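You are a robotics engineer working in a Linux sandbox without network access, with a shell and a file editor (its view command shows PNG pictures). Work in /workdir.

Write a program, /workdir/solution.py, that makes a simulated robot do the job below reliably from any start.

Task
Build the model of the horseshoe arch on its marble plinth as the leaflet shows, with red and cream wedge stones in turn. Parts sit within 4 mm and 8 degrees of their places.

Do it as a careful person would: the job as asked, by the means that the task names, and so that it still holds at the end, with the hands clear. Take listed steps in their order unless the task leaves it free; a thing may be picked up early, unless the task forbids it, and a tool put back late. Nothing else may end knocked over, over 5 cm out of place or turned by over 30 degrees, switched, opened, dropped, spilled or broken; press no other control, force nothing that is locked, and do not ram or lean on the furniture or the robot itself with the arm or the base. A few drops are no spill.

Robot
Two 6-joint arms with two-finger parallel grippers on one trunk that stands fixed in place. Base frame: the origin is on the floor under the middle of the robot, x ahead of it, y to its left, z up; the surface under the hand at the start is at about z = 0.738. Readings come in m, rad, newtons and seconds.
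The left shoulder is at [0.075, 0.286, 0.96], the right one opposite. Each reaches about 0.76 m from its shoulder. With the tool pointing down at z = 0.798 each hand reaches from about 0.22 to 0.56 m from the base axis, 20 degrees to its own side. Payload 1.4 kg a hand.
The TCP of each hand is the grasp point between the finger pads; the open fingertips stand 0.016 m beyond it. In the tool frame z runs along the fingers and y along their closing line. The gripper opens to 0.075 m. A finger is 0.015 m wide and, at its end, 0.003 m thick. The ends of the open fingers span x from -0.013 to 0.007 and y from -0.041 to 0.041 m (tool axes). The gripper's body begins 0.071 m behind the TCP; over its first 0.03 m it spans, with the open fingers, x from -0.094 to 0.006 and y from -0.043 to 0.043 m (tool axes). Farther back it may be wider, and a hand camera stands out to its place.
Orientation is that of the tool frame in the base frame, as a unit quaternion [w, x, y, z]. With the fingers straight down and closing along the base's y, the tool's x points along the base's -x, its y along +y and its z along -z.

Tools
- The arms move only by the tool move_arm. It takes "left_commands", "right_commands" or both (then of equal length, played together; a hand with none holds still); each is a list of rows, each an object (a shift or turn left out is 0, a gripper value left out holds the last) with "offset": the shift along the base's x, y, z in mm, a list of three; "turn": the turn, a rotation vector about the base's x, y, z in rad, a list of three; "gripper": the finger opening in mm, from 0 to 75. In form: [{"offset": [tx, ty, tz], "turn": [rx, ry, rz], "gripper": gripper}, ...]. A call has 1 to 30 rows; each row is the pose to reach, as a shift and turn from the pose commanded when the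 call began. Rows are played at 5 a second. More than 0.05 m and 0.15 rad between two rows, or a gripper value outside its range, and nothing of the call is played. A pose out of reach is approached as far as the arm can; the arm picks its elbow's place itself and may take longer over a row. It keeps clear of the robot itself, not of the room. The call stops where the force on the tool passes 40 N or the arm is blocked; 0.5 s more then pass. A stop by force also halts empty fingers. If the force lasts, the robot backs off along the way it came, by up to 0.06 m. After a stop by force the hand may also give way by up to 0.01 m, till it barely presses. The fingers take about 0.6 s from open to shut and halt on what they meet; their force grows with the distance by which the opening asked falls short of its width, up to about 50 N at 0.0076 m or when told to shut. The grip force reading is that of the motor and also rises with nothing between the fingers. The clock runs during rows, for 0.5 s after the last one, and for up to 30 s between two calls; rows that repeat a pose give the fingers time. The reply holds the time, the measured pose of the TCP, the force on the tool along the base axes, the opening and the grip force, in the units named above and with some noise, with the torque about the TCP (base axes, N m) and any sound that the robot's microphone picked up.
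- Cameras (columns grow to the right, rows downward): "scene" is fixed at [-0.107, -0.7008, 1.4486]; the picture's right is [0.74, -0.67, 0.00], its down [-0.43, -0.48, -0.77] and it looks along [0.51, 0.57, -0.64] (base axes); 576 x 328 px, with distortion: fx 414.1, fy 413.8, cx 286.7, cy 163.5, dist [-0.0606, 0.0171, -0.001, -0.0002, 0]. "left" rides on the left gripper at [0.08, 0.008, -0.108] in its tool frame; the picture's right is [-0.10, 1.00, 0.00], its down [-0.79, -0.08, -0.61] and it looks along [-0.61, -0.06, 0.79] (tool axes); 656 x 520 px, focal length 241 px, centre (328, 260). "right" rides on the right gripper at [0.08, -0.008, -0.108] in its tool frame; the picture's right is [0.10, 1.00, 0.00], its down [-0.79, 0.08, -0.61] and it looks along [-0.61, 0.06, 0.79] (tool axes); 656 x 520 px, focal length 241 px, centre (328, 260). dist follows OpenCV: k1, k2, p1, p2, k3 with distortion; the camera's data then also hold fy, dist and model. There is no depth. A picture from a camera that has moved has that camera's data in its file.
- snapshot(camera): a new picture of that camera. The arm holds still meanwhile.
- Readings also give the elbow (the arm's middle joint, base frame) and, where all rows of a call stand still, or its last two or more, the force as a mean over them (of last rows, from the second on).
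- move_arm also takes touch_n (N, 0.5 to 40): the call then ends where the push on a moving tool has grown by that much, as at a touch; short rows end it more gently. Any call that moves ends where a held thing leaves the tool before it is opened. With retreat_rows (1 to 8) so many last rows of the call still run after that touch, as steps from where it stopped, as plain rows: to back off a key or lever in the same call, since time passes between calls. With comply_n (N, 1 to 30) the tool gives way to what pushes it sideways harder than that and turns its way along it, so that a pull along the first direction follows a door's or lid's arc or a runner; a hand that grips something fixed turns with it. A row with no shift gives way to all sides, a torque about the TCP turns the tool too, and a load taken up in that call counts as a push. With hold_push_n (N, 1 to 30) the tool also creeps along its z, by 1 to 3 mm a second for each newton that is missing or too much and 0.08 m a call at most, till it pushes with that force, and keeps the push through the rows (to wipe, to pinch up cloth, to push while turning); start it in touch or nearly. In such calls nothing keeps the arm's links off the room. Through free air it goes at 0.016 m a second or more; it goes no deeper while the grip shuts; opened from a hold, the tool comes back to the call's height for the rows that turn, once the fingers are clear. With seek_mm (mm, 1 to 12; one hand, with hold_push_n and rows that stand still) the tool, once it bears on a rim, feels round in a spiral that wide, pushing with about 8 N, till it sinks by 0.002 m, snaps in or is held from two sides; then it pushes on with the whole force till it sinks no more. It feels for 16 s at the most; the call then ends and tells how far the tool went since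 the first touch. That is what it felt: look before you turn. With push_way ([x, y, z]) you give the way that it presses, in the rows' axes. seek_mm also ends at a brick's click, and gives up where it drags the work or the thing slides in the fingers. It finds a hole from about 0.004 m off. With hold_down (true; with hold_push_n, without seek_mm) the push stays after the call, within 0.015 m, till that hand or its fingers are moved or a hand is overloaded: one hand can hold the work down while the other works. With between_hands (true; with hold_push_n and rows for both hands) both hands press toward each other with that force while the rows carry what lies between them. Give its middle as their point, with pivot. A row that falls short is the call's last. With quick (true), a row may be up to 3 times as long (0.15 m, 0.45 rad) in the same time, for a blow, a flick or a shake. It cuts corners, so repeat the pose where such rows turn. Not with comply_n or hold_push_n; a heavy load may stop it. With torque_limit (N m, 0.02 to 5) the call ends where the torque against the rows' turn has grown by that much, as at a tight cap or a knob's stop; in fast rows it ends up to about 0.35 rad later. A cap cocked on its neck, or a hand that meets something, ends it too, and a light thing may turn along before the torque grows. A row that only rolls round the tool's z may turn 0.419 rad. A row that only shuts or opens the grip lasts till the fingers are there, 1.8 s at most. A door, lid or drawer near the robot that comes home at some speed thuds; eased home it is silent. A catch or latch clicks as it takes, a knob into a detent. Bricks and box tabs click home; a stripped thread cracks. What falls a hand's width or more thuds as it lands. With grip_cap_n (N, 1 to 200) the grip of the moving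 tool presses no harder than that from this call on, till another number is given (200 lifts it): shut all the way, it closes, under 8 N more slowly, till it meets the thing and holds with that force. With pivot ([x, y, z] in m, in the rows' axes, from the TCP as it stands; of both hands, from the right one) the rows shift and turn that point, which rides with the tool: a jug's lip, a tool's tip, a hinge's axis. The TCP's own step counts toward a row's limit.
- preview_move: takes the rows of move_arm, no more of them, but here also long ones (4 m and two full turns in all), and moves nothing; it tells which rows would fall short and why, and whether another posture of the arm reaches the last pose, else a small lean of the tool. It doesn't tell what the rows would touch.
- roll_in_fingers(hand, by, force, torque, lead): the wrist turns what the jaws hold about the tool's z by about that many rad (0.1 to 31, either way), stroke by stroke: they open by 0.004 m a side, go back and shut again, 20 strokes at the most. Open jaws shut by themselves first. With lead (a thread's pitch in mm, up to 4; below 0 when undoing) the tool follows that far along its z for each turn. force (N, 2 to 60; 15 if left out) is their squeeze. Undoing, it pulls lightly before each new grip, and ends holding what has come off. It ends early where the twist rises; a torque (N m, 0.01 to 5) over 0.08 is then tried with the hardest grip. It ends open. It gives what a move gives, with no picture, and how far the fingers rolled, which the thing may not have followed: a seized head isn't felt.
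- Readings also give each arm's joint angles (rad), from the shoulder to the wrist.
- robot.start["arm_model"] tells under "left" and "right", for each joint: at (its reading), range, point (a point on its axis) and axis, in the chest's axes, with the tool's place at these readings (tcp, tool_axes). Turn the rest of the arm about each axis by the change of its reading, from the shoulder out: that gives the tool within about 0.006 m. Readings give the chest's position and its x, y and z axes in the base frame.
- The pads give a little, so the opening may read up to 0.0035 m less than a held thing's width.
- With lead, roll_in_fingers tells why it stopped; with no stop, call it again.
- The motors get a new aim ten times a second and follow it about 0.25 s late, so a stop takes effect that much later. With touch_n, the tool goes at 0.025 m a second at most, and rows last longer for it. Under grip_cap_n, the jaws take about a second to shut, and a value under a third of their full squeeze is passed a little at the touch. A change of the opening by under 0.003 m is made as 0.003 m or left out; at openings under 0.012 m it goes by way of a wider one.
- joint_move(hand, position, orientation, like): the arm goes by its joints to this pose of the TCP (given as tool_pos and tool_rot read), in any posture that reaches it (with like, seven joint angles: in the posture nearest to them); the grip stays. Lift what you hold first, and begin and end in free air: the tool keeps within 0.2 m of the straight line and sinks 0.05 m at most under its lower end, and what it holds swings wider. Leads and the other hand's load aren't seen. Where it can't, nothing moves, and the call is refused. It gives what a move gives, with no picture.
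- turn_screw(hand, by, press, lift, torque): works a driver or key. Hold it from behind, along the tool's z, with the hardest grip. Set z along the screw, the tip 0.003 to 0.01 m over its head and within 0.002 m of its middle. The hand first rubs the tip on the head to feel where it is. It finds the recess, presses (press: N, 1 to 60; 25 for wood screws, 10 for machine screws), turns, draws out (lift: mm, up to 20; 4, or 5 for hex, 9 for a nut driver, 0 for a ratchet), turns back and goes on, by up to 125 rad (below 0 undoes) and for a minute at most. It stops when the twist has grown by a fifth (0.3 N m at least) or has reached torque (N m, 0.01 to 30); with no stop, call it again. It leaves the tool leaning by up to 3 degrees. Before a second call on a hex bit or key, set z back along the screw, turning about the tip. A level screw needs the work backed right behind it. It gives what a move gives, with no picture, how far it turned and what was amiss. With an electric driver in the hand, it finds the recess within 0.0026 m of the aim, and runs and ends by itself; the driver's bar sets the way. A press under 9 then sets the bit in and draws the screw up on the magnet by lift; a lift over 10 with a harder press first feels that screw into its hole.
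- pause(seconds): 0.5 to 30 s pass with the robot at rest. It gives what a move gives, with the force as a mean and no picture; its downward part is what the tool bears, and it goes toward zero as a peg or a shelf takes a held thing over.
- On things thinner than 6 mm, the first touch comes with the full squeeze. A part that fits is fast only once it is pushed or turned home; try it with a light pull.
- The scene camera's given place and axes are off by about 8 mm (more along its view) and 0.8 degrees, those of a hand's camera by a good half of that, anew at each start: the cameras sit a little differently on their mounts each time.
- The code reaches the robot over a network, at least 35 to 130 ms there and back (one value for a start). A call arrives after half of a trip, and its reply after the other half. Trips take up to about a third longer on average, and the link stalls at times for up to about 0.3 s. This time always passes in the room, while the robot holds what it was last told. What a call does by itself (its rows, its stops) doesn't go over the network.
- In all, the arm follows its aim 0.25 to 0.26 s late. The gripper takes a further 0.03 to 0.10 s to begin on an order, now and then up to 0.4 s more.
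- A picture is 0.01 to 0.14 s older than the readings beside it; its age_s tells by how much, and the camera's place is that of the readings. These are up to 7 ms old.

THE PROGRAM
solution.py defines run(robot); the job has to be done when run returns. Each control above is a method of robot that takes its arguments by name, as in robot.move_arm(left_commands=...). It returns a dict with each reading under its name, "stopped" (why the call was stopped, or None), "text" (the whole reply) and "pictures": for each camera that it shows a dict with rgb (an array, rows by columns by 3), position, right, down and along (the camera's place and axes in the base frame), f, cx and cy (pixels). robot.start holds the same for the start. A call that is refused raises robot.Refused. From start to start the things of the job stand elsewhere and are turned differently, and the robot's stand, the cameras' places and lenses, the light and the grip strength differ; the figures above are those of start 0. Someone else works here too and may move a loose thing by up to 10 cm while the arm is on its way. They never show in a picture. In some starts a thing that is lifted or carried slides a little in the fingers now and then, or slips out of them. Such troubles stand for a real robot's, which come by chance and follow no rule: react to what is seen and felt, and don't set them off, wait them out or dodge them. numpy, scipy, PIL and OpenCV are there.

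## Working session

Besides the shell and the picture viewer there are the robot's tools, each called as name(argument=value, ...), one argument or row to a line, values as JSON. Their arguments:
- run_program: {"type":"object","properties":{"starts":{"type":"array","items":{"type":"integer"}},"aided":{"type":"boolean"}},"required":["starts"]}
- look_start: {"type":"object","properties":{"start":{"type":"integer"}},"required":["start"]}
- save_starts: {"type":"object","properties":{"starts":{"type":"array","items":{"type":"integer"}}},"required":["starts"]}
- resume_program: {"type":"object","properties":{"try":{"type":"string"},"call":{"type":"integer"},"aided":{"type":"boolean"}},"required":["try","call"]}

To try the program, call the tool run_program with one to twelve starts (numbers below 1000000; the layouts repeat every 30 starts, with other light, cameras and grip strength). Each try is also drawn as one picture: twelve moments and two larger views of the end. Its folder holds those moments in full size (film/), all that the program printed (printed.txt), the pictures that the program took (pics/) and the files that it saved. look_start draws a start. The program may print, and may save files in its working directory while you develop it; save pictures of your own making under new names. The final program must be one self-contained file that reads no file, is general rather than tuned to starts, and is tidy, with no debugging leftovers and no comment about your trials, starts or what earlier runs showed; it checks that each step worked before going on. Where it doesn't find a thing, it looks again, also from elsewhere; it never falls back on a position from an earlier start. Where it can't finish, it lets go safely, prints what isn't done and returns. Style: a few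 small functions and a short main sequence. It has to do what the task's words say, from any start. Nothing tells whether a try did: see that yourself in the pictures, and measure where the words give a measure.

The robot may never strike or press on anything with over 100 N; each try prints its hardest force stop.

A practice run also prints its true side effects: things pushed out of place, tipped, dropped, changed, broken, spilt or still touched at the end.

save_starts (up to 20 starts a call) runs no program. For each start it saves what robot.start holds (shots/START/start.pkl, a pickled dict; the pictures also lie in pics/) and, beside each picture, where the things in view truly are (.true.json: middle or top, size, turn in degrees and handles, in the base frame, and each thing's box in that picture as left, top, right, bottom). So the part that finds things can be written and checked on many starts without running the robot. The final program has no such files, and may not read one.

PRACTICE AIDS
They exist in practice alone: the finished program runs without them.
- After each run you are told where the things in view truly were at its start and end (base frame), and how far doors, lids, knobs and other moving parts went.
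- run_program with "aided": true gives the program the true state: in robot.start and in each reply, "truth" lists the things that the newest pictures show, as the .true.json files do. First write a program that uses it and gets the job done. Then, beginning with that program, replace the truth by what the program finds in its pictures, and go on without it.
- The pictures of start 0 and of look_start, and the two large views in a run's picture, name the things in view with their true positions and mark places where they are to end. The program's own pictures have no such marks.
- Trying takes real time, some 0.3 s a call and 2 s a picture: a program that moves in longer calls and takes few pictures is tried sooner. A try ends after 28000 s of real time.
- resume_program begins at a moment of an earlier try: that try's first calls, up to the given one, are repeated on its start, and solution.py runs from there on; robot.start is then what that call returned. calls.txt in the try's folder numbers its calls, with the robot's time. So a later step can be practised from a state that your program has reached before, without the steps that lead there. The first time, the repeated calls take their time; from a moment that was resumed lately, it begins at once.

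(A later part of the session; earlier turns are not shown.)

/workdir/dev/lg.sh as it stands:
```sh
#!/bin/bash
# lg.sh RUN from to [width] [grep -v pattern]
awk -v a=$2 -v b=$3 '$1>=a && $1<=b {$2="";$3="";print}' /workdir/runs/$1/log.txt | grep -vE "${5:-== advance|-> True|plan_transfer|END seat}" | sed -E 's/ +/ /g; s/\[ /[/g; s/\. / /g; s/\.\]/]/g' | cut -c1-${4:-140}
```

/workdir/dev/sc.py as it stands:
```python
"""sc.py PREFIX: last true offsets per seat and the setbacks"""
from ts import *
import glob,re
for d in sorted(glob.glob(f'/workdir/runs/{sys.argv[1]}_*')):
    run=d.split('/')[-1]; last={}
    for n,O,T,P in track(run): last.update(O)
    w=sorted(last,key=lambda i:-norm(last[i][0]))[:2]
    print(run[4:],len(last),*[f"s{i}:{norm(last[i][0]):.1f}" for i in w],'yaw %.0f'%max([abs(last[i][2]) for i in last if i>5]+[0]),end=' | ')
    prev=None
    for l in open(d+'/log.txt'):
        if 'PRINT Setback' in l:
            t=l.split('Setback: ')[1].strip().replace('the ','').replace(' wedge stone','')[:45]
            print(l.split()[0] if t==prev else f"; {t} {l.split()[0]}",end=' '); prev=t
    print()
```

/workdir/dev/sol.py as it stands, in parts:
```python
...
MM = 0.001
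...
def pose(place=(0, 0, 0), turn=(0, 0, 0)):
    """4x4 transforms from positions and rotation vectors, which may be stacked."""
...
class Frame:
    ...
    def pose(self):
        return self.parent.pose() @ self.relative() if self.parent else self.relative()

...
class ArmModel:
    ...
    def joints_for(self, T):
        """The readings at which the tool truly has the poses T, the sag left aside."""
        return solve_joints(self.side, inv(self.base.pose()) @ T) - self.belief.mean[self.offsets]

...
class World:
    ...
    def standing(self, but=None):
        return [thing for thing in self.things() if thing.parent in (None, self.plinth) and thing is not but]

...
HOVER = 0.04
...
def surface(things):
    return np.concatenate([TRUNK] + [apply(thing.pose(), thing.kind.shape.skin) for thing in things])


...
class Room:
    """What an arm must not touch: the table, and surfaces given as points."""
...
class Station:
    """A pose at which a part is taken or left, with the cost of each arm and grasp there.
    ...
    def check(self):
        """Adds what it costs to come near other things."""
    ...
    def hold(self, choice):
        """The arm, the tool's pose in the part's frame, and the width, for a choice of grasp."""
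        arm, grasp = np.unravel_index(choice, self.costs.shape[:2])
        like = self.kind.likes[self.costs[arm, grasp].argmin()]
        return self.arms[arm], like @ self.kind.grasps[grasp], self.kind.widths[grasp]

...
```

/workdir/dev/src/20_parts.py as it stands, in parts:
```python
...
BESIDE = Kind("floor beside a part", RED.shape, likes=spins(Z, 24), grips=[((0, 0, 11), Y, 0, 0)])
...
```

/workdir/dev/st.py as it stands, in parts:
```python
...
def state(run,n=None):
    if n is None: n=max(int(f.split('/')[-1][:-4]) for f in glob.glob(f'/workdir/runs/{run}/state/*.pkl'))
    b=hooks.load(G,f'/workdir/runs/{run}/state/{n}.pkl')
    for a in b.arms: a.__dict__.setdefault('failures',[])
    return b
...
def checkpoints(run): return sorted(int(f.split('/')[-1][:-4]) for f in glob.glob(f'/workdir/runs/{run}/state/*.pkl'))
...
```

```bash
cd /workdir/dev; export OMP_NUM_THREADS=1; python sc.py 051; ./lg.sh 051_start25 772 790 150 | head -24; ./lg.sh 051_start1056 0 75 150 "== advance|-> True|plan_transfer|END seat|pic[0-9]" | tr '\n' ';' | sed 's/look_at//g'; python - <<'E'
import json
print()
from st import *
print(checkpoints('051_start25')[-3:],checkpoints('051_start1029')[-3:])
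E
```

```text
start1003 15 s15:1.8 s11:1.8 yaw 2 | ; column foot slipped out of fingers 219 ; tympanum panel did not go in 490 ; hand does not get to its place 770 ; hands do not get at plinth 905 907 909 911 913 915 
start1009 15 s2:1.7 s4:1.7 yaw 1 | ; plinth was moved 20 
start1029 15 s10:1.3 s9:1.3 yaw 0 | ; hands do not get at plinth 705 705 705 705 705 705 
start1044 16 s10:2.0 s16:1.5 yaw 1 | ; red was not between fingers 746 ; red is not where it was 773 ; hands do not get at plinth 813 815 817 819 821 823 
start1056 7 s5:0.9 s6:0.6 yaw 0 | ; plinth was moved 76 79 ; column capital slipped out of fingers 308 ; a springer block was not found 360 401 445 489 
start25 15 s10:1.4 s11:0.9 yaw 1 | ; hands do not get at plinth 777 779 781 783 785 787 
start65 15 s3:1.7 s14:1.5 yaw 1 | ; column foot had to be shoved 205 ; column capital had to be shoved 226 ; hand does not get to its place 415 ; column capital slid in fingers 451 ; column capital slipped out of fingers 469 ; springer block does not show where it was 502 ; springer block slid in fingers 522 ; model does not show where it was 596 ; tympanum panel did not go in 614 ; hands do not get at plinth 963 965 967 969 971 973 
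772 pic256 r off [1.2 0 -2.7] [-7 8 7] w43.6 n18 mar 0.70/0.2 red 0.77/0.7 cre 0.93/0.9
772 arch s8[-0.,-0.8,0.3]1m107 s9[0.5,-0.3,0.2]1m68 s10[-0.2,-1.7,0.5]1m82 s11[-0.4,-0.7,-0.5]0m91 s12[0.6,-1.4,0.1]1m85 s13[-0.3,-0.7,-0.9]1m87 s14[0
772 inspect [left]
772 look_at [475 77 950] [left] [227 88 1008]
775 pic257 l off [0.2 0.1 1.2] [-1 -1 -0] w43.6 n18 mar 0.96/0.1 red 0.77/0.6 cre 0.54/0.7
775 arch s8[-0.,-0.9,0.3]0m119 s9[0.4,-1.,,0.4]0m85 s10[-0.6,-1.1,0.1]2m74 s11[-0.4,-1.1,-0.4]0m84 s12[0.4,-0.9,-0.4]0m70 s13[-0.4,-1.2,-0.7]0m89 s14[
775 look_at [476 78 738]
777 pic258 l off [-2.2 -2.5 0.1] [3 -4 -3] w43.6 n18 mar 0.91/0.5 cre 0.81/0.6 red 0.84/0.7 LOW shaft[479 150]
777 push_plinth 0.112 0.02102
777 !! SETBACK the hands do not get at the plinth
777 PRINT Setback: the hands do not get at the plinth
777 look_at [476 78 738]
779 pic259 l off [-1.4 -1 -0.2] [5 -3 -2] w43.6 n18 mar 0.91/0.5 cre 0.79/0.6 red 0.84/0.7 LOW shaft[479 150]
779 push_plinth 0.112 0.02091
779 !! SETBACK the hands do not get at the plinth
779 PRINT Setback: the hands do not get at the plinth
779 look_at [476 78 738]
781 pic260 l off [-0.7 -1.4 0 ] [4 -5 -2] w43.6 n18 mar 0.92/0.5 cre 0.84/0.6 red 0.84/0.7
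781 push_plinth 0.112 0.02083
781 !! SETBACK the hands do not get at the plinth
781 PRINT Setback: the hands do not get at the plinth
781 look_at [476 78 738]
783 pic261 l off [-0.7 -1.4 0 ] [4 -5 -2] w43.6 n18 mar 0.91/0.5 cre 0.85/0.6 red 0.85/0.7
783 push_plinth 0.112 0.02077
0 survey;0  [500 10 738] [left];3 find_plinth;3  [500 -10 738] [right];6 find_plinth;6  [300 546 818] [right];8  [301 548 818] [right];10  [301 548 818] [right];12  [301 548 818] [left];15  [300 547 818] [left];17  [300 546 818] [left];19  [171 166 763];21  [171 926 763];23  [451 146 763];25  [451 946 763];25  [111 546 763];27  [421 546 763];29  [660 175 756];31  [301 -74 763];34  [301 1166 763];34  [301 546 938];37  [451 173 763];39  [-47 748 763];41  [676 342 763];43  [152 946 763];45  [157 421 763];47  [391 624 763];49  [707 77 763];51  [-106 1014 763];53  [301 546 938];55 forget tympanum[429 -141];55 draw_plinth_near;55 plan_stand [left right] [300 545 738];55 -> [269 545 738];55 pull_rod 0.072 [-38 -6 0];74 pull_rod 0.072 [-17 10 0];
[747, 755, 770] [676, 684, 700]
```

```bash
cd /workdir/dev; export OMP_NUM_THREADS=1; grep -E "^ +(23|45|74|76|79|82) .*(pic|pull|SETB)" ../runs/051_start1056/log.txt | cut -c1-150; ./lg.sh 051_start1009 15 24 150; cat > t26.py <<'E'
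from st import *
b=state('051_start25'); w=b.world; room=Room(surface(w.standing())); T=w.plinth.pose(); back=T[:3,1]
for x in (0.112,-0.112):
  for y in (-0.057,-0.06,-0.064):
    for z in (2,5):
      ss=[Station(BESIDE,T@pose((x,y,z*MM),t*Z),b.arms,room,(HOVER*Z-0.02*back,0*Z)).check() for t in (0,-0.7*0.045/x)]
      c=ss[0].costs+ss[1].costs; o=''
      if np.isfinite(c.min()):
        ss[0].costs=c; arm,g,_=ss[0].hold(c.min(2).argmin()); H=inv(T)@ss[0].pose@g; o=(arm.hand,H[:3,2],H[:3,0],np.degrees(arm.joints_for(T@H)).round())
      print(x,y,z,'%.1f %.1f'%(ss[1].costs.min(),c.min()),o)
E
python t26.py
```

```text
  23    54   15   pic10 l off [ 3.5 -1.9  1. ] [ -3.  -2. -11.] w75.0 n16 sha 0.84/0.5 red 0.71/1.0  
  45   122   41   pic20 l off [ 3.6 -1.8  0.5] [ 1. -4. -7.] w75.0 n18 cap 0.98/0.2 red 0.59/1.0 LOW leaflet[373. 895.] 
  74   216   79    pic28 l off [ 0.   0.4 -2.1] [-4.  5. -2.] w29.8 n17 mar 0.65/0.9 red 0.66/1.0 red 0.73/1.0  
  74   216   79   pull_rod 0.072 [-17.  10.   0.] 
  76   220   82    pic29 l off [-0.4  1.1  0.7] [ 3. -3. -4.] w29.8 n17 mar 0.71/0.7 red 0.68/1.0 red 0.72/0.7  
  76   220   82    !! SETBACK the plinth was moved
  76   220   82   pull_rod -0.072 [-13. -36.   0.] 
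  79   231   84    pic30 l off [ 1.2 -0.7  2.9] [11.  3. -7.] w29.8 n17 mar 0.68/0.9 cap 0.79/1.0 cre 0.67/0.3  
  79   231   84    !! SETBACK the plinth was moved
  79   231   84   pull_rod -0.072 [-10. -37.   0.] 
16 pic7 r off [0.4 -2.4 -1.8] [-2 9 -4] w74.9 n18 mar 0.82/1.0 cre 0.75/0.8 red 0.80/1.0
16 look_at [403 -616 746]
18 pic8 r off [1.8 2.2 2.8] [-4 -3 6] w74.9 n18 mar 0.65/0.2 cre 0.79/1.0 foo 0.65/1.0
18 draw_plinth_near
18 plan_stand [left right] [493 -245 738]
18 -> [482 -245 738]
18 pull_rod -0.072 [-37 -9 0]
20 find_plinth
20 pic9 r off [0.4 -1.9 1.5] [8 2 -6] w29.7 n18 mar 0.61/0.8 sha 0.68/1.0 cre 0.90/0.5
20 !! SETBACK the plinth was moved
20 PRINT Setback: the plinth was moved
20 draw_plinth_near
20 pull_rod -0.072 [-37 9 0]
22 find_plinth
22 pic10 r off [-0.5 3.2 1.9] [5 -1 13] w29.7 n18 mar 0.48/0.9 sha 0.63/1.0 cre 0.91/0.4
0.112 -0.057 2 inf inf 
0.112 -0.057 5 inf inf 
0.112 -0.06 2 2.3 5.3 ('right', array([-0.6,  0.2, -0.7]), array([ 0.7, -0.2, -0.7]), array([ 31.,  34., 120.,  -8.,  65., -35.]))
0.112 -0.06 5 2.2 5.0 ('right', array([-0.6,  0.2, -0.7]), array([ 0.7, -0.2, -0.7]), array([ 31.,  34., 120.,  -7.,  65., -35.]))
0.112 -0.064 2 1.8 3.6 ('right', array([-0.6,  0.2, -0.7]), array([ 0.7, -0.2, -0.7]), array([ 31.,  34., 121.,  -8.,  66., -35.]))
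0.112 -0.064 5 1.8 3.6 ('right', array([-0.6,  0.2, -0.7]), array([ 0.7, -0.2, -0.7]), array([ 31.,  33., 121.,  -8.,  66., -35.]))
-0.112 -0.057 2 inf inf 
-0.112 -0.057 5 inf inf 
-0.112 -0.06 2 2.3 5.3 ('left', array([ 0.7,  0.2, -0.7]), array([-0.6, -0.2, -0.7]), array([  2.,  33., 123.,  12.,  43., -69.]))
-0.112 -0.06 5 2.2 5.1 ('left', array([ 0.6, -0. , -0.8]), array([ 0.8, -0. ,  0.6]), array([ -5.,  46., 107.,  35.,  53.,  82.]))
-0.112 -0.064 2 1.8 3.7 ('left', array([ 0.6,  0.2, -0.7]), array([-0.7, -0.2, -0.7]), array([  4.,  32., 122.,  15.,  49., -67.]))
-0.112 -0.064 5 1.7 3.6 ('left', array([ 0.5, -0. , -0.9]), array([ 0.9, -0. ,  0.5]), array([ -3.,  43., 109.,  34.,  59.,  84.]))
```

```bash
cd /workdir/dev; cat cfg.json; cat src/60_acting.py
```

```text
{"max_time": 4500, "trace": ["survey", "look_at", "inspect", "pick", "place", "advance_to", "push_home", "set_aside", "make_room", "pull_rod", "draw_plinth_near", "fetch_shut_in", "shove", "raise_panel", "free", "push_plinth", "push"]}# ---------------------------------------------------------------- moving an arm

GRIP_FORCE, MOST_DRAG = 25, 20
DITHER = np.array([10, 12, -13, 11, 10, 10]) * 1e-3  # joint swings that just overcome the friction
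SLIDES = (3, 0.3, 7, 4, 6, 4), (8, 0.5, 8, 40, 200, 40)  # how a part may sink, or also turn, between the pads


class Arm(ArmModel):
    """Moves an arm to true poses."""

    def __init__(self, robot, world, hand):
        super().__init__(world.belief, hand, robot.start)
        self.robot, self.world, self.other = robot, world, None
        self.command, self.goal = tool_pose(robot.start, hand), self.pose()
        self.stopped_at = None  # the joint angles at a stop, after which the command is in doubt
        self.load, self.parked = None, False
        self.borne = []  # the forces on the tool that the commands make up for
        self.failures = []  # tool poses at which a step did not work
        self.rest = self.socket @ pose(turn=self.side * Z) @ pose((0.25, 0, 0.07), -0.2 * Y) @ POINTING_DOWN

    def send(self, poses, opening=None, **options):
        """Commands poses as they are read; gives the pose reached and why the robot stopped."""
        grip = {} if opening is None else {"gripper": float(min(opening / MM, 75))}
        self.anchor()
        rows = [{"offset": (shift / MM).tolist(), "turn": turn.tolist(), **grip}
                for shift, turn in zip(*step_to(self.command, poses))]
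        try:
            reply = self.robot.move_arm(**{self.hand + "_commands": rows}, **options)
        except self.robot.Refused as refusal:
            return self.command, f"a move was refused: {refusal}"
        self.command, self.parked = poses[-1], False
        return tool_pose(reply, self.hand), self.note(reply)

    def note(self, reply):
        """Takes in the readings after a move; gives why it was cut short, if it was."""
        self.read(tool_pose(reply, self.hand))
        self.width = reply[self.hand + "_width"]
        stop = reply["stopped"] or "a pose was out of reach" * ("out of reach" in reply["text"])
        for arm in (self, self.other) if stop else ():
            arm.command, arm.stopped_at = tool_pose(reply, arm.hand), list(reply[arm.hand + "_joint angles"])
        return stop

    def anchor(self):
        """After a stop, names the pose from which the robot is to count its rows."""
        if self.stopped_at:
            turn = np.roll(Rotation.from_matrix(self.command[:3, :3]).as_quat(), 1)
            with suppress(self.robot.Refused):
                reply = self.robot.joint_move(hand=self.hand, position=self.command[:3, 3].tolist(),
                                              orientation=turn.tolist(), like=self.stopped_at)
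                self.stopped_at = None
                self.note(reply)

    def play(self, poses, opening=None, **options):
        """Like send, for any number of poses; raises a Setback if the arm is held up or loses its load."""
        for first in range(0, len(poses), 30):
            reached, stop = self.send(poses[first:first + 30], opening, **options)
            shift, turn = step_to(self.command, reached)
            if norm(shift) > 0.05 + sum(7 * MM * norm(force) for _, _, force in self.borne):
                share = np.linspace(0.1, 1, 10)[:, None]
                stop = self.send(moved(self.command, share * shift, share * turn))[1] or "the arm fell short"
            if self.load and (self.width < 12 * MM or "left the tool" in stop):
                part, self.load, self.borne, self.goal = self.load, None, [], self.pose()
                self.open(part.kind.widths[0] + GAPE)
                self.world.lose([part], "slipped out of the fingers")
            if stop:
                self.goal = self.pose()
                raise Setback(stop)

    def posture(self, T):
        """The joint angles to command for true tool poses that lie close together."""
        q = self.joints_for(T)
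        middle = q.reshape(-1, 6).mean(0)
        return q - sag(self.side, middle) - joint_torques(self.side, middle, self.borne) / STIFFNESS

    def follow(self, postures, goal, opening=None):
        self.goal = goal
        limited = postures.clip(LOWEST * (1, 1, 0, 1, 1, 1), HIGHEST)
        self.play(self.socket @ link_poses(self.side, limited)[:, -1], opening)

    def glide(self, T, step=0.008, dither=0.45, settle=0.0):
        """Moves straight to T.  Dither on the way and fading dither at the end unstick the joints."""
        shift, turn = step_to(self.goal, T)
        count = int(max(norm(shift) / step, norm(turn) / 0.06)) + 1
        fading = np.linspace(settle, 0, int(12 * settle) + 1)
        share = np.r_[np.arange(1, count + 1) / count, np.ones(len(fading))][:, None]
        swing = np.r_[np.full(count, dither), fading] * (-1) ** np.arange(len(share))
        self.follow(self.posture(moved(self.goal, share * shift, share * turn)) + np.outer(swing, DITHER), T)

    def feel_to(self, T, step):
        """Glides to T in short legs; stops and gives False where something holds the tool back."""
        start, (shift, turn) = self.goal, step_to(self.goal, T)
        legs = int(norm(shift) / 0.016) + 1
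        for leg in range(1, legs + 1):
            self.glide(moved(start, shift * leg / legs, turn * leg / legs), step, settle=0.5 * (leg == legs))
            if norm(step_to(self.goal, self.pose())[0]) > 0.011:
                return False
        return True

    def strain(self, T, force):
        """Moves to a pose close by while it takes up this force on the fingertips."""
        self.borne = [(6, PINCH, force)]
        first, last = self.commanded(), self.posture(T)
        count = 2 + int(np.abs(last - first).max() / 0.06)
        self.follow(np.linspace(first, last, 2 * count + 1)[1:] + np.outer((0.45, -0.45) * count, DITHER), T)

    def draw(self, shift, press=0):
        """Moves by a level shift, taking up the drag by degrees, then slackens; gives how far the tool has come."""
        start, goal, way, come, drag = self.pose(), self.goal, unit(shift), 0 * Z, 0
        try:
            self.strain(goal, press * Z)
            while (shift - come) @ way > 3 * MM and drag < MOST_DRAG:
                self.strain(moved(goal, min(come @ way + 0.012, norm(shift)) * way), press * Z - drag * way)
                come = step_to(start, self.pose())[0] * (1, 1, 0)
                drag += max(150 * (step_to(goal, self.goal)[0] - come) @ way, -0.5)
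        finally:
            self.strain(moved(goal, come), 0 * Z)
        return come

    def commanded(self):
        return solve_joints(self.side, inv(self.socket) @ self.command)

    def travel(self, T, room, opening=None):
        """Moves to T round whatever is in the way, and slowly where it comes near."""
        balls = finger_balls(self.width, opening or self.width)[::3]
        if self.load:
            points = self.load.kind.shape.skin
            points = apply(self.load.relative(), points[::len(points) // 60])
            balls = np.r_[balls, np.c_[points, np.zeros(len(points))]]
        way = route(self, room, self.commanded(), self.posture(T), balls)
        if way is None:
            raise Setback("there is no free way for the arm")
        fine = np.concatenate([np.linspace(a, b, 50) for a, b in zip(way, way[1:])])
        links = self.links(fine)
        strides = room.clearance(links[1:], balls, 0.05).clip(min=0.006) * 0.8
        shifts, turns = (norm(step, axis=1) for step in step_to(links[:-1, -1], links[1:, -1]))
        rows = np.r_[0, np.max([shifts / strides, turns / 0.13, np.abs(np.diff(fine, axis=0)).max(1) / 0.17], 0).cumsum()]
        count = int(rows[-1]) + 3
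        speed = np.minimum(np.arange(1, count + 1), np.arange(count, 0, -1)).clip(max=3)
        times = speed.cumsum() / speed.sum() * rows[-1]
        self.follow(np.transpose([np.interp(times, rows, joint) for joint in fine.T]), T, opening)

    def open(self, opening):
        if abs(self.width - min(opening, OPEN)) > 3 * MM:
            self.play(np.array([self.command]), opening)

    def shut(self):
        self.play(np.array([self.command] * 3), 0, grip_cap_n=GRIP_FORCE)

    def release(self):
        """Gives the load's weight over to what it rests on, and opens."""
        self.borne = []
        self.glide(self.goal, dither=0)
        self.load = None
        self.send(np.array([self.command]), self.width + GAPE)


# ---------------------------------------------------------------- looking, taking and leaving

class Hands:
    """What both arms can do, with the help of their cameras."""

    def __init__(self, robot):
        self.robot, self.world, self.steps = robot, World(), building_steps()
        self.arms = [Arm(robot, self.world, hand) for hand in SIDES]
        self.arms[0].other, self.arms[1].other = self.arms[::-1]
        self.seats = [seat for step in self.steps for seat in step]
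        self.looks = []
        self.unchecked = False  # whether a hand has been at the arch since it was last inspected

    def travel(self, arm, T, opening=None):
        if T is not arm.rest:
            self.park(arm.other)
        arm.travel(T, Room(surface(self.world.standing()), arm_surface(arm.other)), opening)

    def park(self, arm):
        if not arm.parked:
            self.travel(arm, arm.rest)
            arm.parked = True

    def look(self, arm):
        view = self.world.observe(arm, self.robot.snapshot(camera=arm.hand)["pictures"][arm.hand])
        if arm.load:
            self.world.belief.loosen(arm.load.slot, (0.15, 0.03, 0.15, 1, 1 if arm.load.kind.round else 4, 1))
            self.world.realign(view, arm.load, *SLIDES)
        return view

    def look_at(self, point, arms=None, ideal=None):
        used = [eye for target, eye in self.looks if norm(target - point) < 0.08]
        arm, T = viewpoint(self.world, arms or self.arms, point, used, ideal)
        self.looks.append((point, (T @ arm.mount)[:3, 3] if arm else point))
        if arm:
            self.travel(arm, T)
            return self.look(arm)

    def look_for_plinth(self):
        for _ in range(4):
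            if self.look_at(self.world.plinth.pose()[:3, 3]) and self.world.plinth.shows():
                break

    def part_in(self, seat):
        return next((part for part in self.world.parts if part.seat is seat), None)

    def arch(self):
        """The seated parts that can still be knocked out of place."""
        seats = self.seats[8:] if self.part_in(self.seats[8]) else self.steps[3]
        return [part for part in map(self.part_in, seats) if part]

    def guides(self, seat):
        """The parts that a part has to be fitted into on its way to the seat."""
        return list(map(self.part_in, {TYMPANUM: self.steps[3], RED: self.steps[4], CREAM: self.steps[4]}.get(seat.kind, [])))

    def target_of(self, seat, shift=0 * Z):
        """A seat's pose in the plinth's frame: the panel enters where the springers are, the stones follow the panel."""
        guides = [part.relative() for part in self.guides(seat)]
        if seat.kind is TYMPANUM and shift[2] > 0.01:
            right, left = (apply(T, -0.02 * X)[1] for T in guides)
            return moved(seat.local, (right + left) / 2 * Y, (right - left) / 0.104 * Z)
        return guides[0] @ inv(self.seats[8].local) @ seat.local if seat.kind in STONES else seat.local

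    def measure(self, view, part, seat):
        """Takes a part to be on the seat, and fits it from there; gives whether it shows."""
        home = self.target_of(seat)
        part.attach(self.world.plinth, home, seat.doubts[0], home)
        part.seat = seat
        if view:
            self.world.realign(view, part, *seat.doubts[1:])
        return bool(view) and part.shows() and (part.kind is not RED or has_colour(view, view.redness, RED, part.pose()))

    def inspect(self, parts, arms=None):
        """Measures seated parts from the front.  It takes two views to call one out of place, three to call it lost."""
        doubted, astray, absent = list(parts), [part for part in parts if part.astray], []
        for attempt in range(4):
            arms = arms if arms and not attempt else [arm for arm in self.arms if not arm.load]
            view = doubted and self.look_at(np.mean([part.middle() for part in doubted], 0), arms,
                                            apply(self.world.plinth.pose(), (0, -0.25, 0.27)))
            if view and not attempt and not self.world.model_shows():
                self.look_for_plinth()
                continue
            for part in doubted[:] if view else ():
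                if not self.measure(view, part, part.seat):
                    absent += [part] * (part.share > 0.3)
                elif part.in_place() or part in astray:
                    doubted.remove(part)
                    part.astray = not part.in_place()
                else:
                    astray.append(part)
        self.unchecked = any(part in astray and not part.astray for part in doubted)
        gone = [part for part in doubted if absent.count(part) > 2 and not any(
            other.seat.rests_on(part.seat) for other in parts if other not in doubted)]
        if gone:
            self.world.lose(gone, "is not on its seat")

    def steer(self, arm, target, tolerance):
        """Brings the tool to target(), which every picture tells better."""
        for grace in (0, 1, 2, 2):
            if leeway(arm.joints_for(target())) < -0.03:
                break
            arm.glide(target(), 0.006, settle=1)
            self.look(arm)
            shift, turn = step_to(arm.pose(), target())
            if np.hypot(norm(shift * (1, 1, 0.6)), 0.04 * norm(turn)) < tolerance + grace * MM:
                return
        raise Setback("the hand does not get to its place")

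    def pick(self, station, choice):
        arm, grasp, width = station.hold(choice)
        part, planned = station.owner, station.owner.pose()
        square, opening = inv(planned) @ station.pose, OPEN if station.wide else width + GAPE

        def target(shift=0 * Z):
            if part not in self.world.parts or not part.kind.near(planned, part.pose(), 0.006, 0.12):
                raise Setback(f"the {part.kind.name} is not where it was")
            upright = part.kind.round and abs(planned[2, 2]) > 0.9
            return moved((moved(planned, (part.pose() - planned)[:3, 3]) if upright else part.pose()) @ square @ grasp, shift)

        self.travel(arm, target(station.shifts[0]), opening)
        view = self.look(arm)
        if part.seat:
            self.unchecked, part.astray = True, part.astray and not part.amiss()
            if part.amiss():
                raise Setback(f"the {part.kind.name} does not show where it was")
        elif part in self.world.parts and not part.shows():
< truncated lines 284-414 >
...ce)
        station.blame(choice)  # should it be needed again, another way is tried
        planned, beside = thing.pose(), moved(station.pose @ grasp, -thing.middle())
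        self.travel(arm, moved(beside, thing.middle() + station.shifts[0]), 1 * MM)
        self.look(arm)
        if thing not in self.world.things() or not thing.kind.near(planned, thing.pose(), 0.008, 0.12):
            raise Setback(f"the {thing.kind.name} is not where it was")
        try:
            self.steer(arm, lambda: moved(beside, thing.middle()), 2 * MM)
            come = arm.draw(shift, (1.5 + 1.5 * thing.kind.weight) * (station.kind is BROW))
            arm.glide(moved(arm.goal, -0.008 * unit(shift) * (station.kind is BESIDE)))
        finally:
            arm.glide(moved(arm.goal, station.shifts[0]))
        return come

    def shove(self, part):
        """Moves a part that cannot be taken where it lies over the table."""
        station, shift = plan_shove(self.world, self.arms, part)
        if station:
            shift = self.push(station, part, shift)
            part.attach(None, moved(part.pose(), shift), 0)
            self.world.lose([part], "had to be shoved")

    def free(self, part):
        """Does what it can for a part for which there is no way to its seat."""
        if self.make_room(part):
            return True
        if not part.seat and np.isinf(cost_to_take(self.arms, part, surface(self.world.standing(part)))):
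            return self.shove(part)
        return part.picks < 8 and self.set_aside(part)

    def push_home(self, part):
        """Pushes a low stone that stands out back against the panel, with shut fingers."""
        part.pushes += 1
        home = self.world.plinth.pose() @ self.target_of(part.seat)
        out = home[:3, 2] * (1, 1, 0)
        others = Room(surface(self.world.standing(part)))
        station = Station(OUTER_FACE, home, self.arms, others, (0.025 * out, 0 * out)).check()
        if np.isinf(station.costs.min()):
            return False
        choice = station.costs.min(2).argmin()
        arm, grasp, _ = station.hold(choice)
        station.blame(choice)  # should it be needed again, another way is tried

        def target(gap):
            return moved(self.world.plinth.pose() @ self.target_of(part.seat) @ grasp, gap * out)

        self.travel(arm, moved(target(0.03), 0.01 * Z), 1 * MM)
        self.look(arm)
        self.steer(arm, lambda: target(0.015), 1.5 * MM)
        self.unchecked, part.astray = True, False
        try:
            arm.glide(target(-2 * MM * part.pushes), 1 * MM, settle=0.5)
        finally:
            arm.glide(target(0.03))
        self.inspect(self.arch(), [arm])
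        return True

    def pull_rod(self, x, shift):
        """Takes the rod at x low down and draws it by the shift, and the plinth with it."""
        world = self.world

        def rod():
            return world.plinth.pose() @ pose(x * X)

        station = Station(ROD, rod(), self.arms, Room(surface(world.standing())), (0.1 * Z, 0 * Z)).check()
        station.costs += Station(ROD, moved(rod(), shift), self.arms, Room(surface(world.loose() + [world.leaflet])),
                                 (0.1 * Z, 0 * Z)).check().costs
        if np.isinf(station.costs.min()):
            return False
        arm, grasp, width = station.hold(station.costs.min(2).argmin())
        self.travel(arm, moved(rod() @ grasp, (ROD_TOP * MM + 0.03 - grasp[2, 3]) * Z), width + GAPE)
        above = arm.goal
        self.look(arm)
        if not PLINTH.near(station.pose, rod(), 0.008, 0.1):
            raise Setback("the plinth was moved")
        try:
            self.steer(arm, lambda: rod() @ grasp, 2.5 * MM)
            arm.shut()
            shift = arm.draw(shift)
        finally:
            arm.open(width + GAPE)
            arm.glide(moved(arm.goal, (above - arm.goal)[2, 3] * Z))
        world.note_drag(x, shift)
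        self.look(arm)
        return True

    def push_plinth(self, x, length):
        """Pushes the plinth's front at x back by the length."""
        plinth, room = self.world.plinth, Room(surface(self.world.standing()))
        back = plinth.pose()[:3, 1]
        station, turned = (Station(BESIDE, plinth.pose() @ pose((x, -0.057, 2 * MM), turn * Z), self.arms, room,
                                   (HOVER * Z - 0.02 * back, 0 * Z)).check() for turn in (0, -0.7 * length / x))
        station.costs += turned.costs
        if np.isinf(station.costs.min()):
            raise Setback("the hands do not get at the plinth")
        shift = self.push(station, plinth, (length + 0.005) * back) - 0.005 * back
        self.world.note_drag(x, shift)
        if shift @ back < length / 2:
            raise Setback("the plinth does not slide")


# ---------------------------------------------------------------- the job

SIGHTS = [(x, y, 0.025) for x, y in ((-0.13, -0.38), (-0.13, 0.38), (0.15, -0.4), (0.15, 0.4), (-0.19, 0), (0.12, 0),
                                     (0, -0.62), (0, 0.62))] + [(0, 0, 0.2)]  # as shifts from the plinth


class Builder(Hands):
    def __init__(self, robot):
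        super().__init__(robot)
        self.home = self.stand = None  # the plinth's pose at first, and when its reach was last checked
        self.next_stand, self.drawn_far = None, False

    def survey(self):
        """Finds the plinth and the leaflet, and learns both arms' errors from them."""
        world = self.world
        for arm in self.arms:
            arm.open(OPEN)
        for y in (0.01, -0.01, -0.35, 0.35, -0.15, 0.15, -0.55, 0.55) * 2:
            if not world.plinth:
                self.look_at(np.array([0.5, y, TABLE]), [self.arms[y < 0]])
        if not world.plinth:
            raise Setback("the plinth was not found")
        for arm in sorted(self.arms, key=lambda arm: arm.parked):
            for i, (x, y) in enumerate([(0, 0), (0, 0), (0, 0), (0.2, 0), (0.2, -0.15), (0.2, 0.15)] * 2):
                if i < 3 or arm.rough() or not world.leaflet:
                    self.look_at(world.plinth.middle() + (x, y, 0), [arm])
        if not world.leaflet:
            raise Setback("the leaflet, which the arms have to avoid, was not found")

    def find_seated(self, view):
        """Notes lost parts that have come to lie on an open seat, rightly or not."""
        world = self.world
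        for seat in self.open_seats() if world.upset else ():
            there = [part for part in world.loose(seat.kind)
                     if seat.kind.near(part.pose(), world.plinth.pose() @ seat.local, 0.01, 0.3)]
            if not self.part_in(seat) and (there or seat.kind in world.missing()):
                part = there[0] if there else Thing(world.belief, seat.kind, seat.local, 0)
                if self.measure(view, part, seat) and part.share > 0.5 or there:
                    world.parts += [part] * (not there)
                    self.inspect([part])
                else:
                    world.belief.release(part.slot)
                    if seat.kind in STONES and part.share > 0.5:
                        world.find_in_groove(view, seat)

    def search(self):
        """Looks round until every part is accounted for, or the table and the model have been seen twice."""
        world, tried = self.world, []
        askew = world.plinth.pose() @ pose(turn=RANDOM.normal(np.pi / 2, 0.1) * Z)
        sights = [*(askew[:3, 3] + SIGHTS), *apply(askew, SIGHTS)]
        while world.missing() and sights:
            unsure = [part for part in world.loose() if not part.confirmed()
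                      and part.kind in world.missing() and tried.count(part) < 2]
            if unsure:
                hand = min(self.arms, key=lambda arm: arm.parked).pose()[:3, 3]
                tried.append(min(unsure, key=lambda part: norm(part.middle() - hand)))
            self.find_seated(self.look_at(tried[-1].middle() if unsure else (world.lost_at or sights).pop(0)))
            world.upset |= len(sights) <= len(SIGHTS)
            self.unchecked = True  # a falling part may have hit the arch
        for part in world.loose():
            if not part.confirmed():
                world.forget(part)
        world.lost_at.clear()
        world.expected = {kind: min(count, sum(part.kind is kind for part in world.parts))
                          for kind, count in STOCK.items()}
        world.ground = world.ground or [*apply(world.plinth.pose(), PLINTH.shape.pieces[0])[:, :2],
                                        *(part.middle()[:2] for part in world.parts)]

    def draw_plinth_near(self):
        """If a seat is out of reach, draws the plinth nearer by its rods."""
        world = self.world
        if self.home is None:
            self.home = world.plinth.pose()
        if self.next_stand is None:
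            self.next_stand = plan_stand(world, self.arms, self.home, free_grasps(self.steps))
        if self.next_stand is not None:
            self.drawn_far |= not PLINTH.near(self.home, self.next_stand, NEAR_HOME, 0.4)
            world.reserved = [sweep(world.plinth.pose(), self.next_stand)]
            for part in in_the_way(world, world.reserved[0]):
                self.set_aside(part)
            for _ in range(14):
                shifts = {x: apply(self.next_stand - world.plinth.pose(), x * X) for x in (ROD_X * MM, -ROD_X * MM)}
                x = max(shifts, key=lambda x: norm(shifts[x]))
                length = min(norm(shifts[x]), 0.035) + 3 * MM  # the arm's give takes up the last bit
                if length < 0.01 or not self.pull_rod(x, length * unit(shifts[x])):
                    break
        world.reserved, self.next_stand = [], None

    def push_plinth_back(self):
        """If the plinth had to be drawn far, pushes one of its ends back; gives False once it is near its home."""
        if self.drawn_far:
            self.looks.clear()
            self.look_for_plinth()
            now = self.world.plinth.pose()
            gaps = {x: apply(inv(now) @ self.home, x * X)[1] for x in (0.112, -0.112)}
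            x = max(gaps, key=gaps.get)
            length = min(0.02 + (gaps[x] - gaps[-x]) / 1.3, gaps[x], 0.045)
            if length > 0.01 and not PLINTH.near(self.home, now, 0.033, 0.25):
                self.push_plinth(x, length)
            else:
                self.inspect(self.arch())
                self.drawn_far = False
        return self.drawn_far

    def fetch_shut_in(self):
        """Brings out the parts that are out of reach, or that the growing model would keep the hands from."""
        world = self.world
        for part in world.loose():
            last = max(i for i, seat in enumerate(self.seats) if seat.kind is part.kind)
            model = [apply(world.plinth.pose() @ seat.local, seat.kind.shape.skin) for seat in self.seats[:last]]
            bare = surface([world.plinth, world.leaflet])
            cost = part in world.parts and cost_to_take(self.arms, part, bare)
            if np.isinf(cost):
                self.shove(part)
            elif cost and cost_to_take(self.arms, part, np.concatenate([bare, *model])) > cost + 2:
                self.set_aside(part)

    def prepare(self):
        """Makes sure that all parts are known and, each time the plinth stands anew, within reach."""
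        world = self.world
        if not world.leaflet:
            self.survey()
        self.search()
        if self.stand is None or not PLINTH.near(self.stand, world.plinth.pose(), 0.01, 0.1):
            self.draw_plinth_near()
            self.fetch_shut_in()
            self.stand = world.plinth.pose()

    def sits(self, seat):
        part = self.part_in(seat)
        return bool(part) and not part.astray

    def open_seats(self):
        """The seats that the first unfinished step still has to fill."""
        return next(filter(None, ([seat for seat in step if not self.sits(seat)] for step in self.steps)), [])

    def mend(self, seats):
        """Pushes back a low stone, or takes off what was built on top of a seat that needs work."""
        if any(part and part.stands_out() and self.push_home(part) for part in map(self.part_in, seats)):
            return True
        step = next(i for i, step in enumerate(self.steps) if seats[0] in step)
        above = [part for later in self.steps[step + 1:] for part in map(self.part_in, later) if part]
        return bool(above) and self.set_aside(above[-1])

    def supply(self, kind):
        """The loose parts of a kind; one that has fallen onto the plinth goes first."""
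        parts = self.world.loose(kind)
        if not parts:
            self.world.expected, self.world.upset = dict(STOCK), True
            raise Setback(f"a {kind.name} was not found")
        return [part for part in parts if apply(part.pose(), kind.shape.corners)[:, 2].min() > TABLE + 0.01] or parts

    def advance(self):
        """Does one more move toward the finished model; gives False when none is left to do."""
        self.looks.clear()
        held = [arm.load for arm in self.arms if arm.load]
        if not held:
            self.prepare()
        if self.unchecked:
            self.inspect(self.arch())
        for arm in sorted(self.arms, key=lambda arm: arm.parked):
            if not self.open_seats():
                self.inspect(self.arch(), [arm])
        seats = self.open_seats()
        if not held and (not seats or self.mend(seats)):
            return bool(seats)
        parts = held or [part for part in map(self.part_in, seats) if part][:1] or self.supply(seats[0].kind)
        seats = [seat for seat in seats if self.part_in(seat) in (None, *parts) and seat.kind is parts[0].kind]
        if seats and not (held and held[0].amiss()) and self.carry(parts, seats):
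            return True
        return self.set_aside(held[0]) if held else any(self.free(part) for part in parts)

    def let_go(self):
        """Puts down what a hand still holds; gives False when there is no more to do."""
        return any(self.set_aside(arm.load) for arm in self.arms if arm.load)

    def undone(self):
        return [seat.kind.name for seat in self.seats if not self.sits(seat)]

    def persist(self, move, patience):
        """Repeats a move until it has no more to do, or has gone wrong too often at one stage of the model."""
        stages = []
        for _ in range(200):
            try:
                if not move():
                    return
            except Setback as setback:
                print("Setback:", setback)
                stages.append(len(self.undone()))
                if stages.count(stages[-1]) > patience:
                    return


def run(robot):
    builder = Builder(robot)
    builder.persist(builder.advance, 12)
    builder.persist(builder.let_go, 3)
    builder.persist(builder.push_plinth_back, 5)
    undone = builder.undone() + [PLINTH.name] * builder.drawn_far
    print("Not in place: " + ", ".join(undone) if undone else "The arch is built.")
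```

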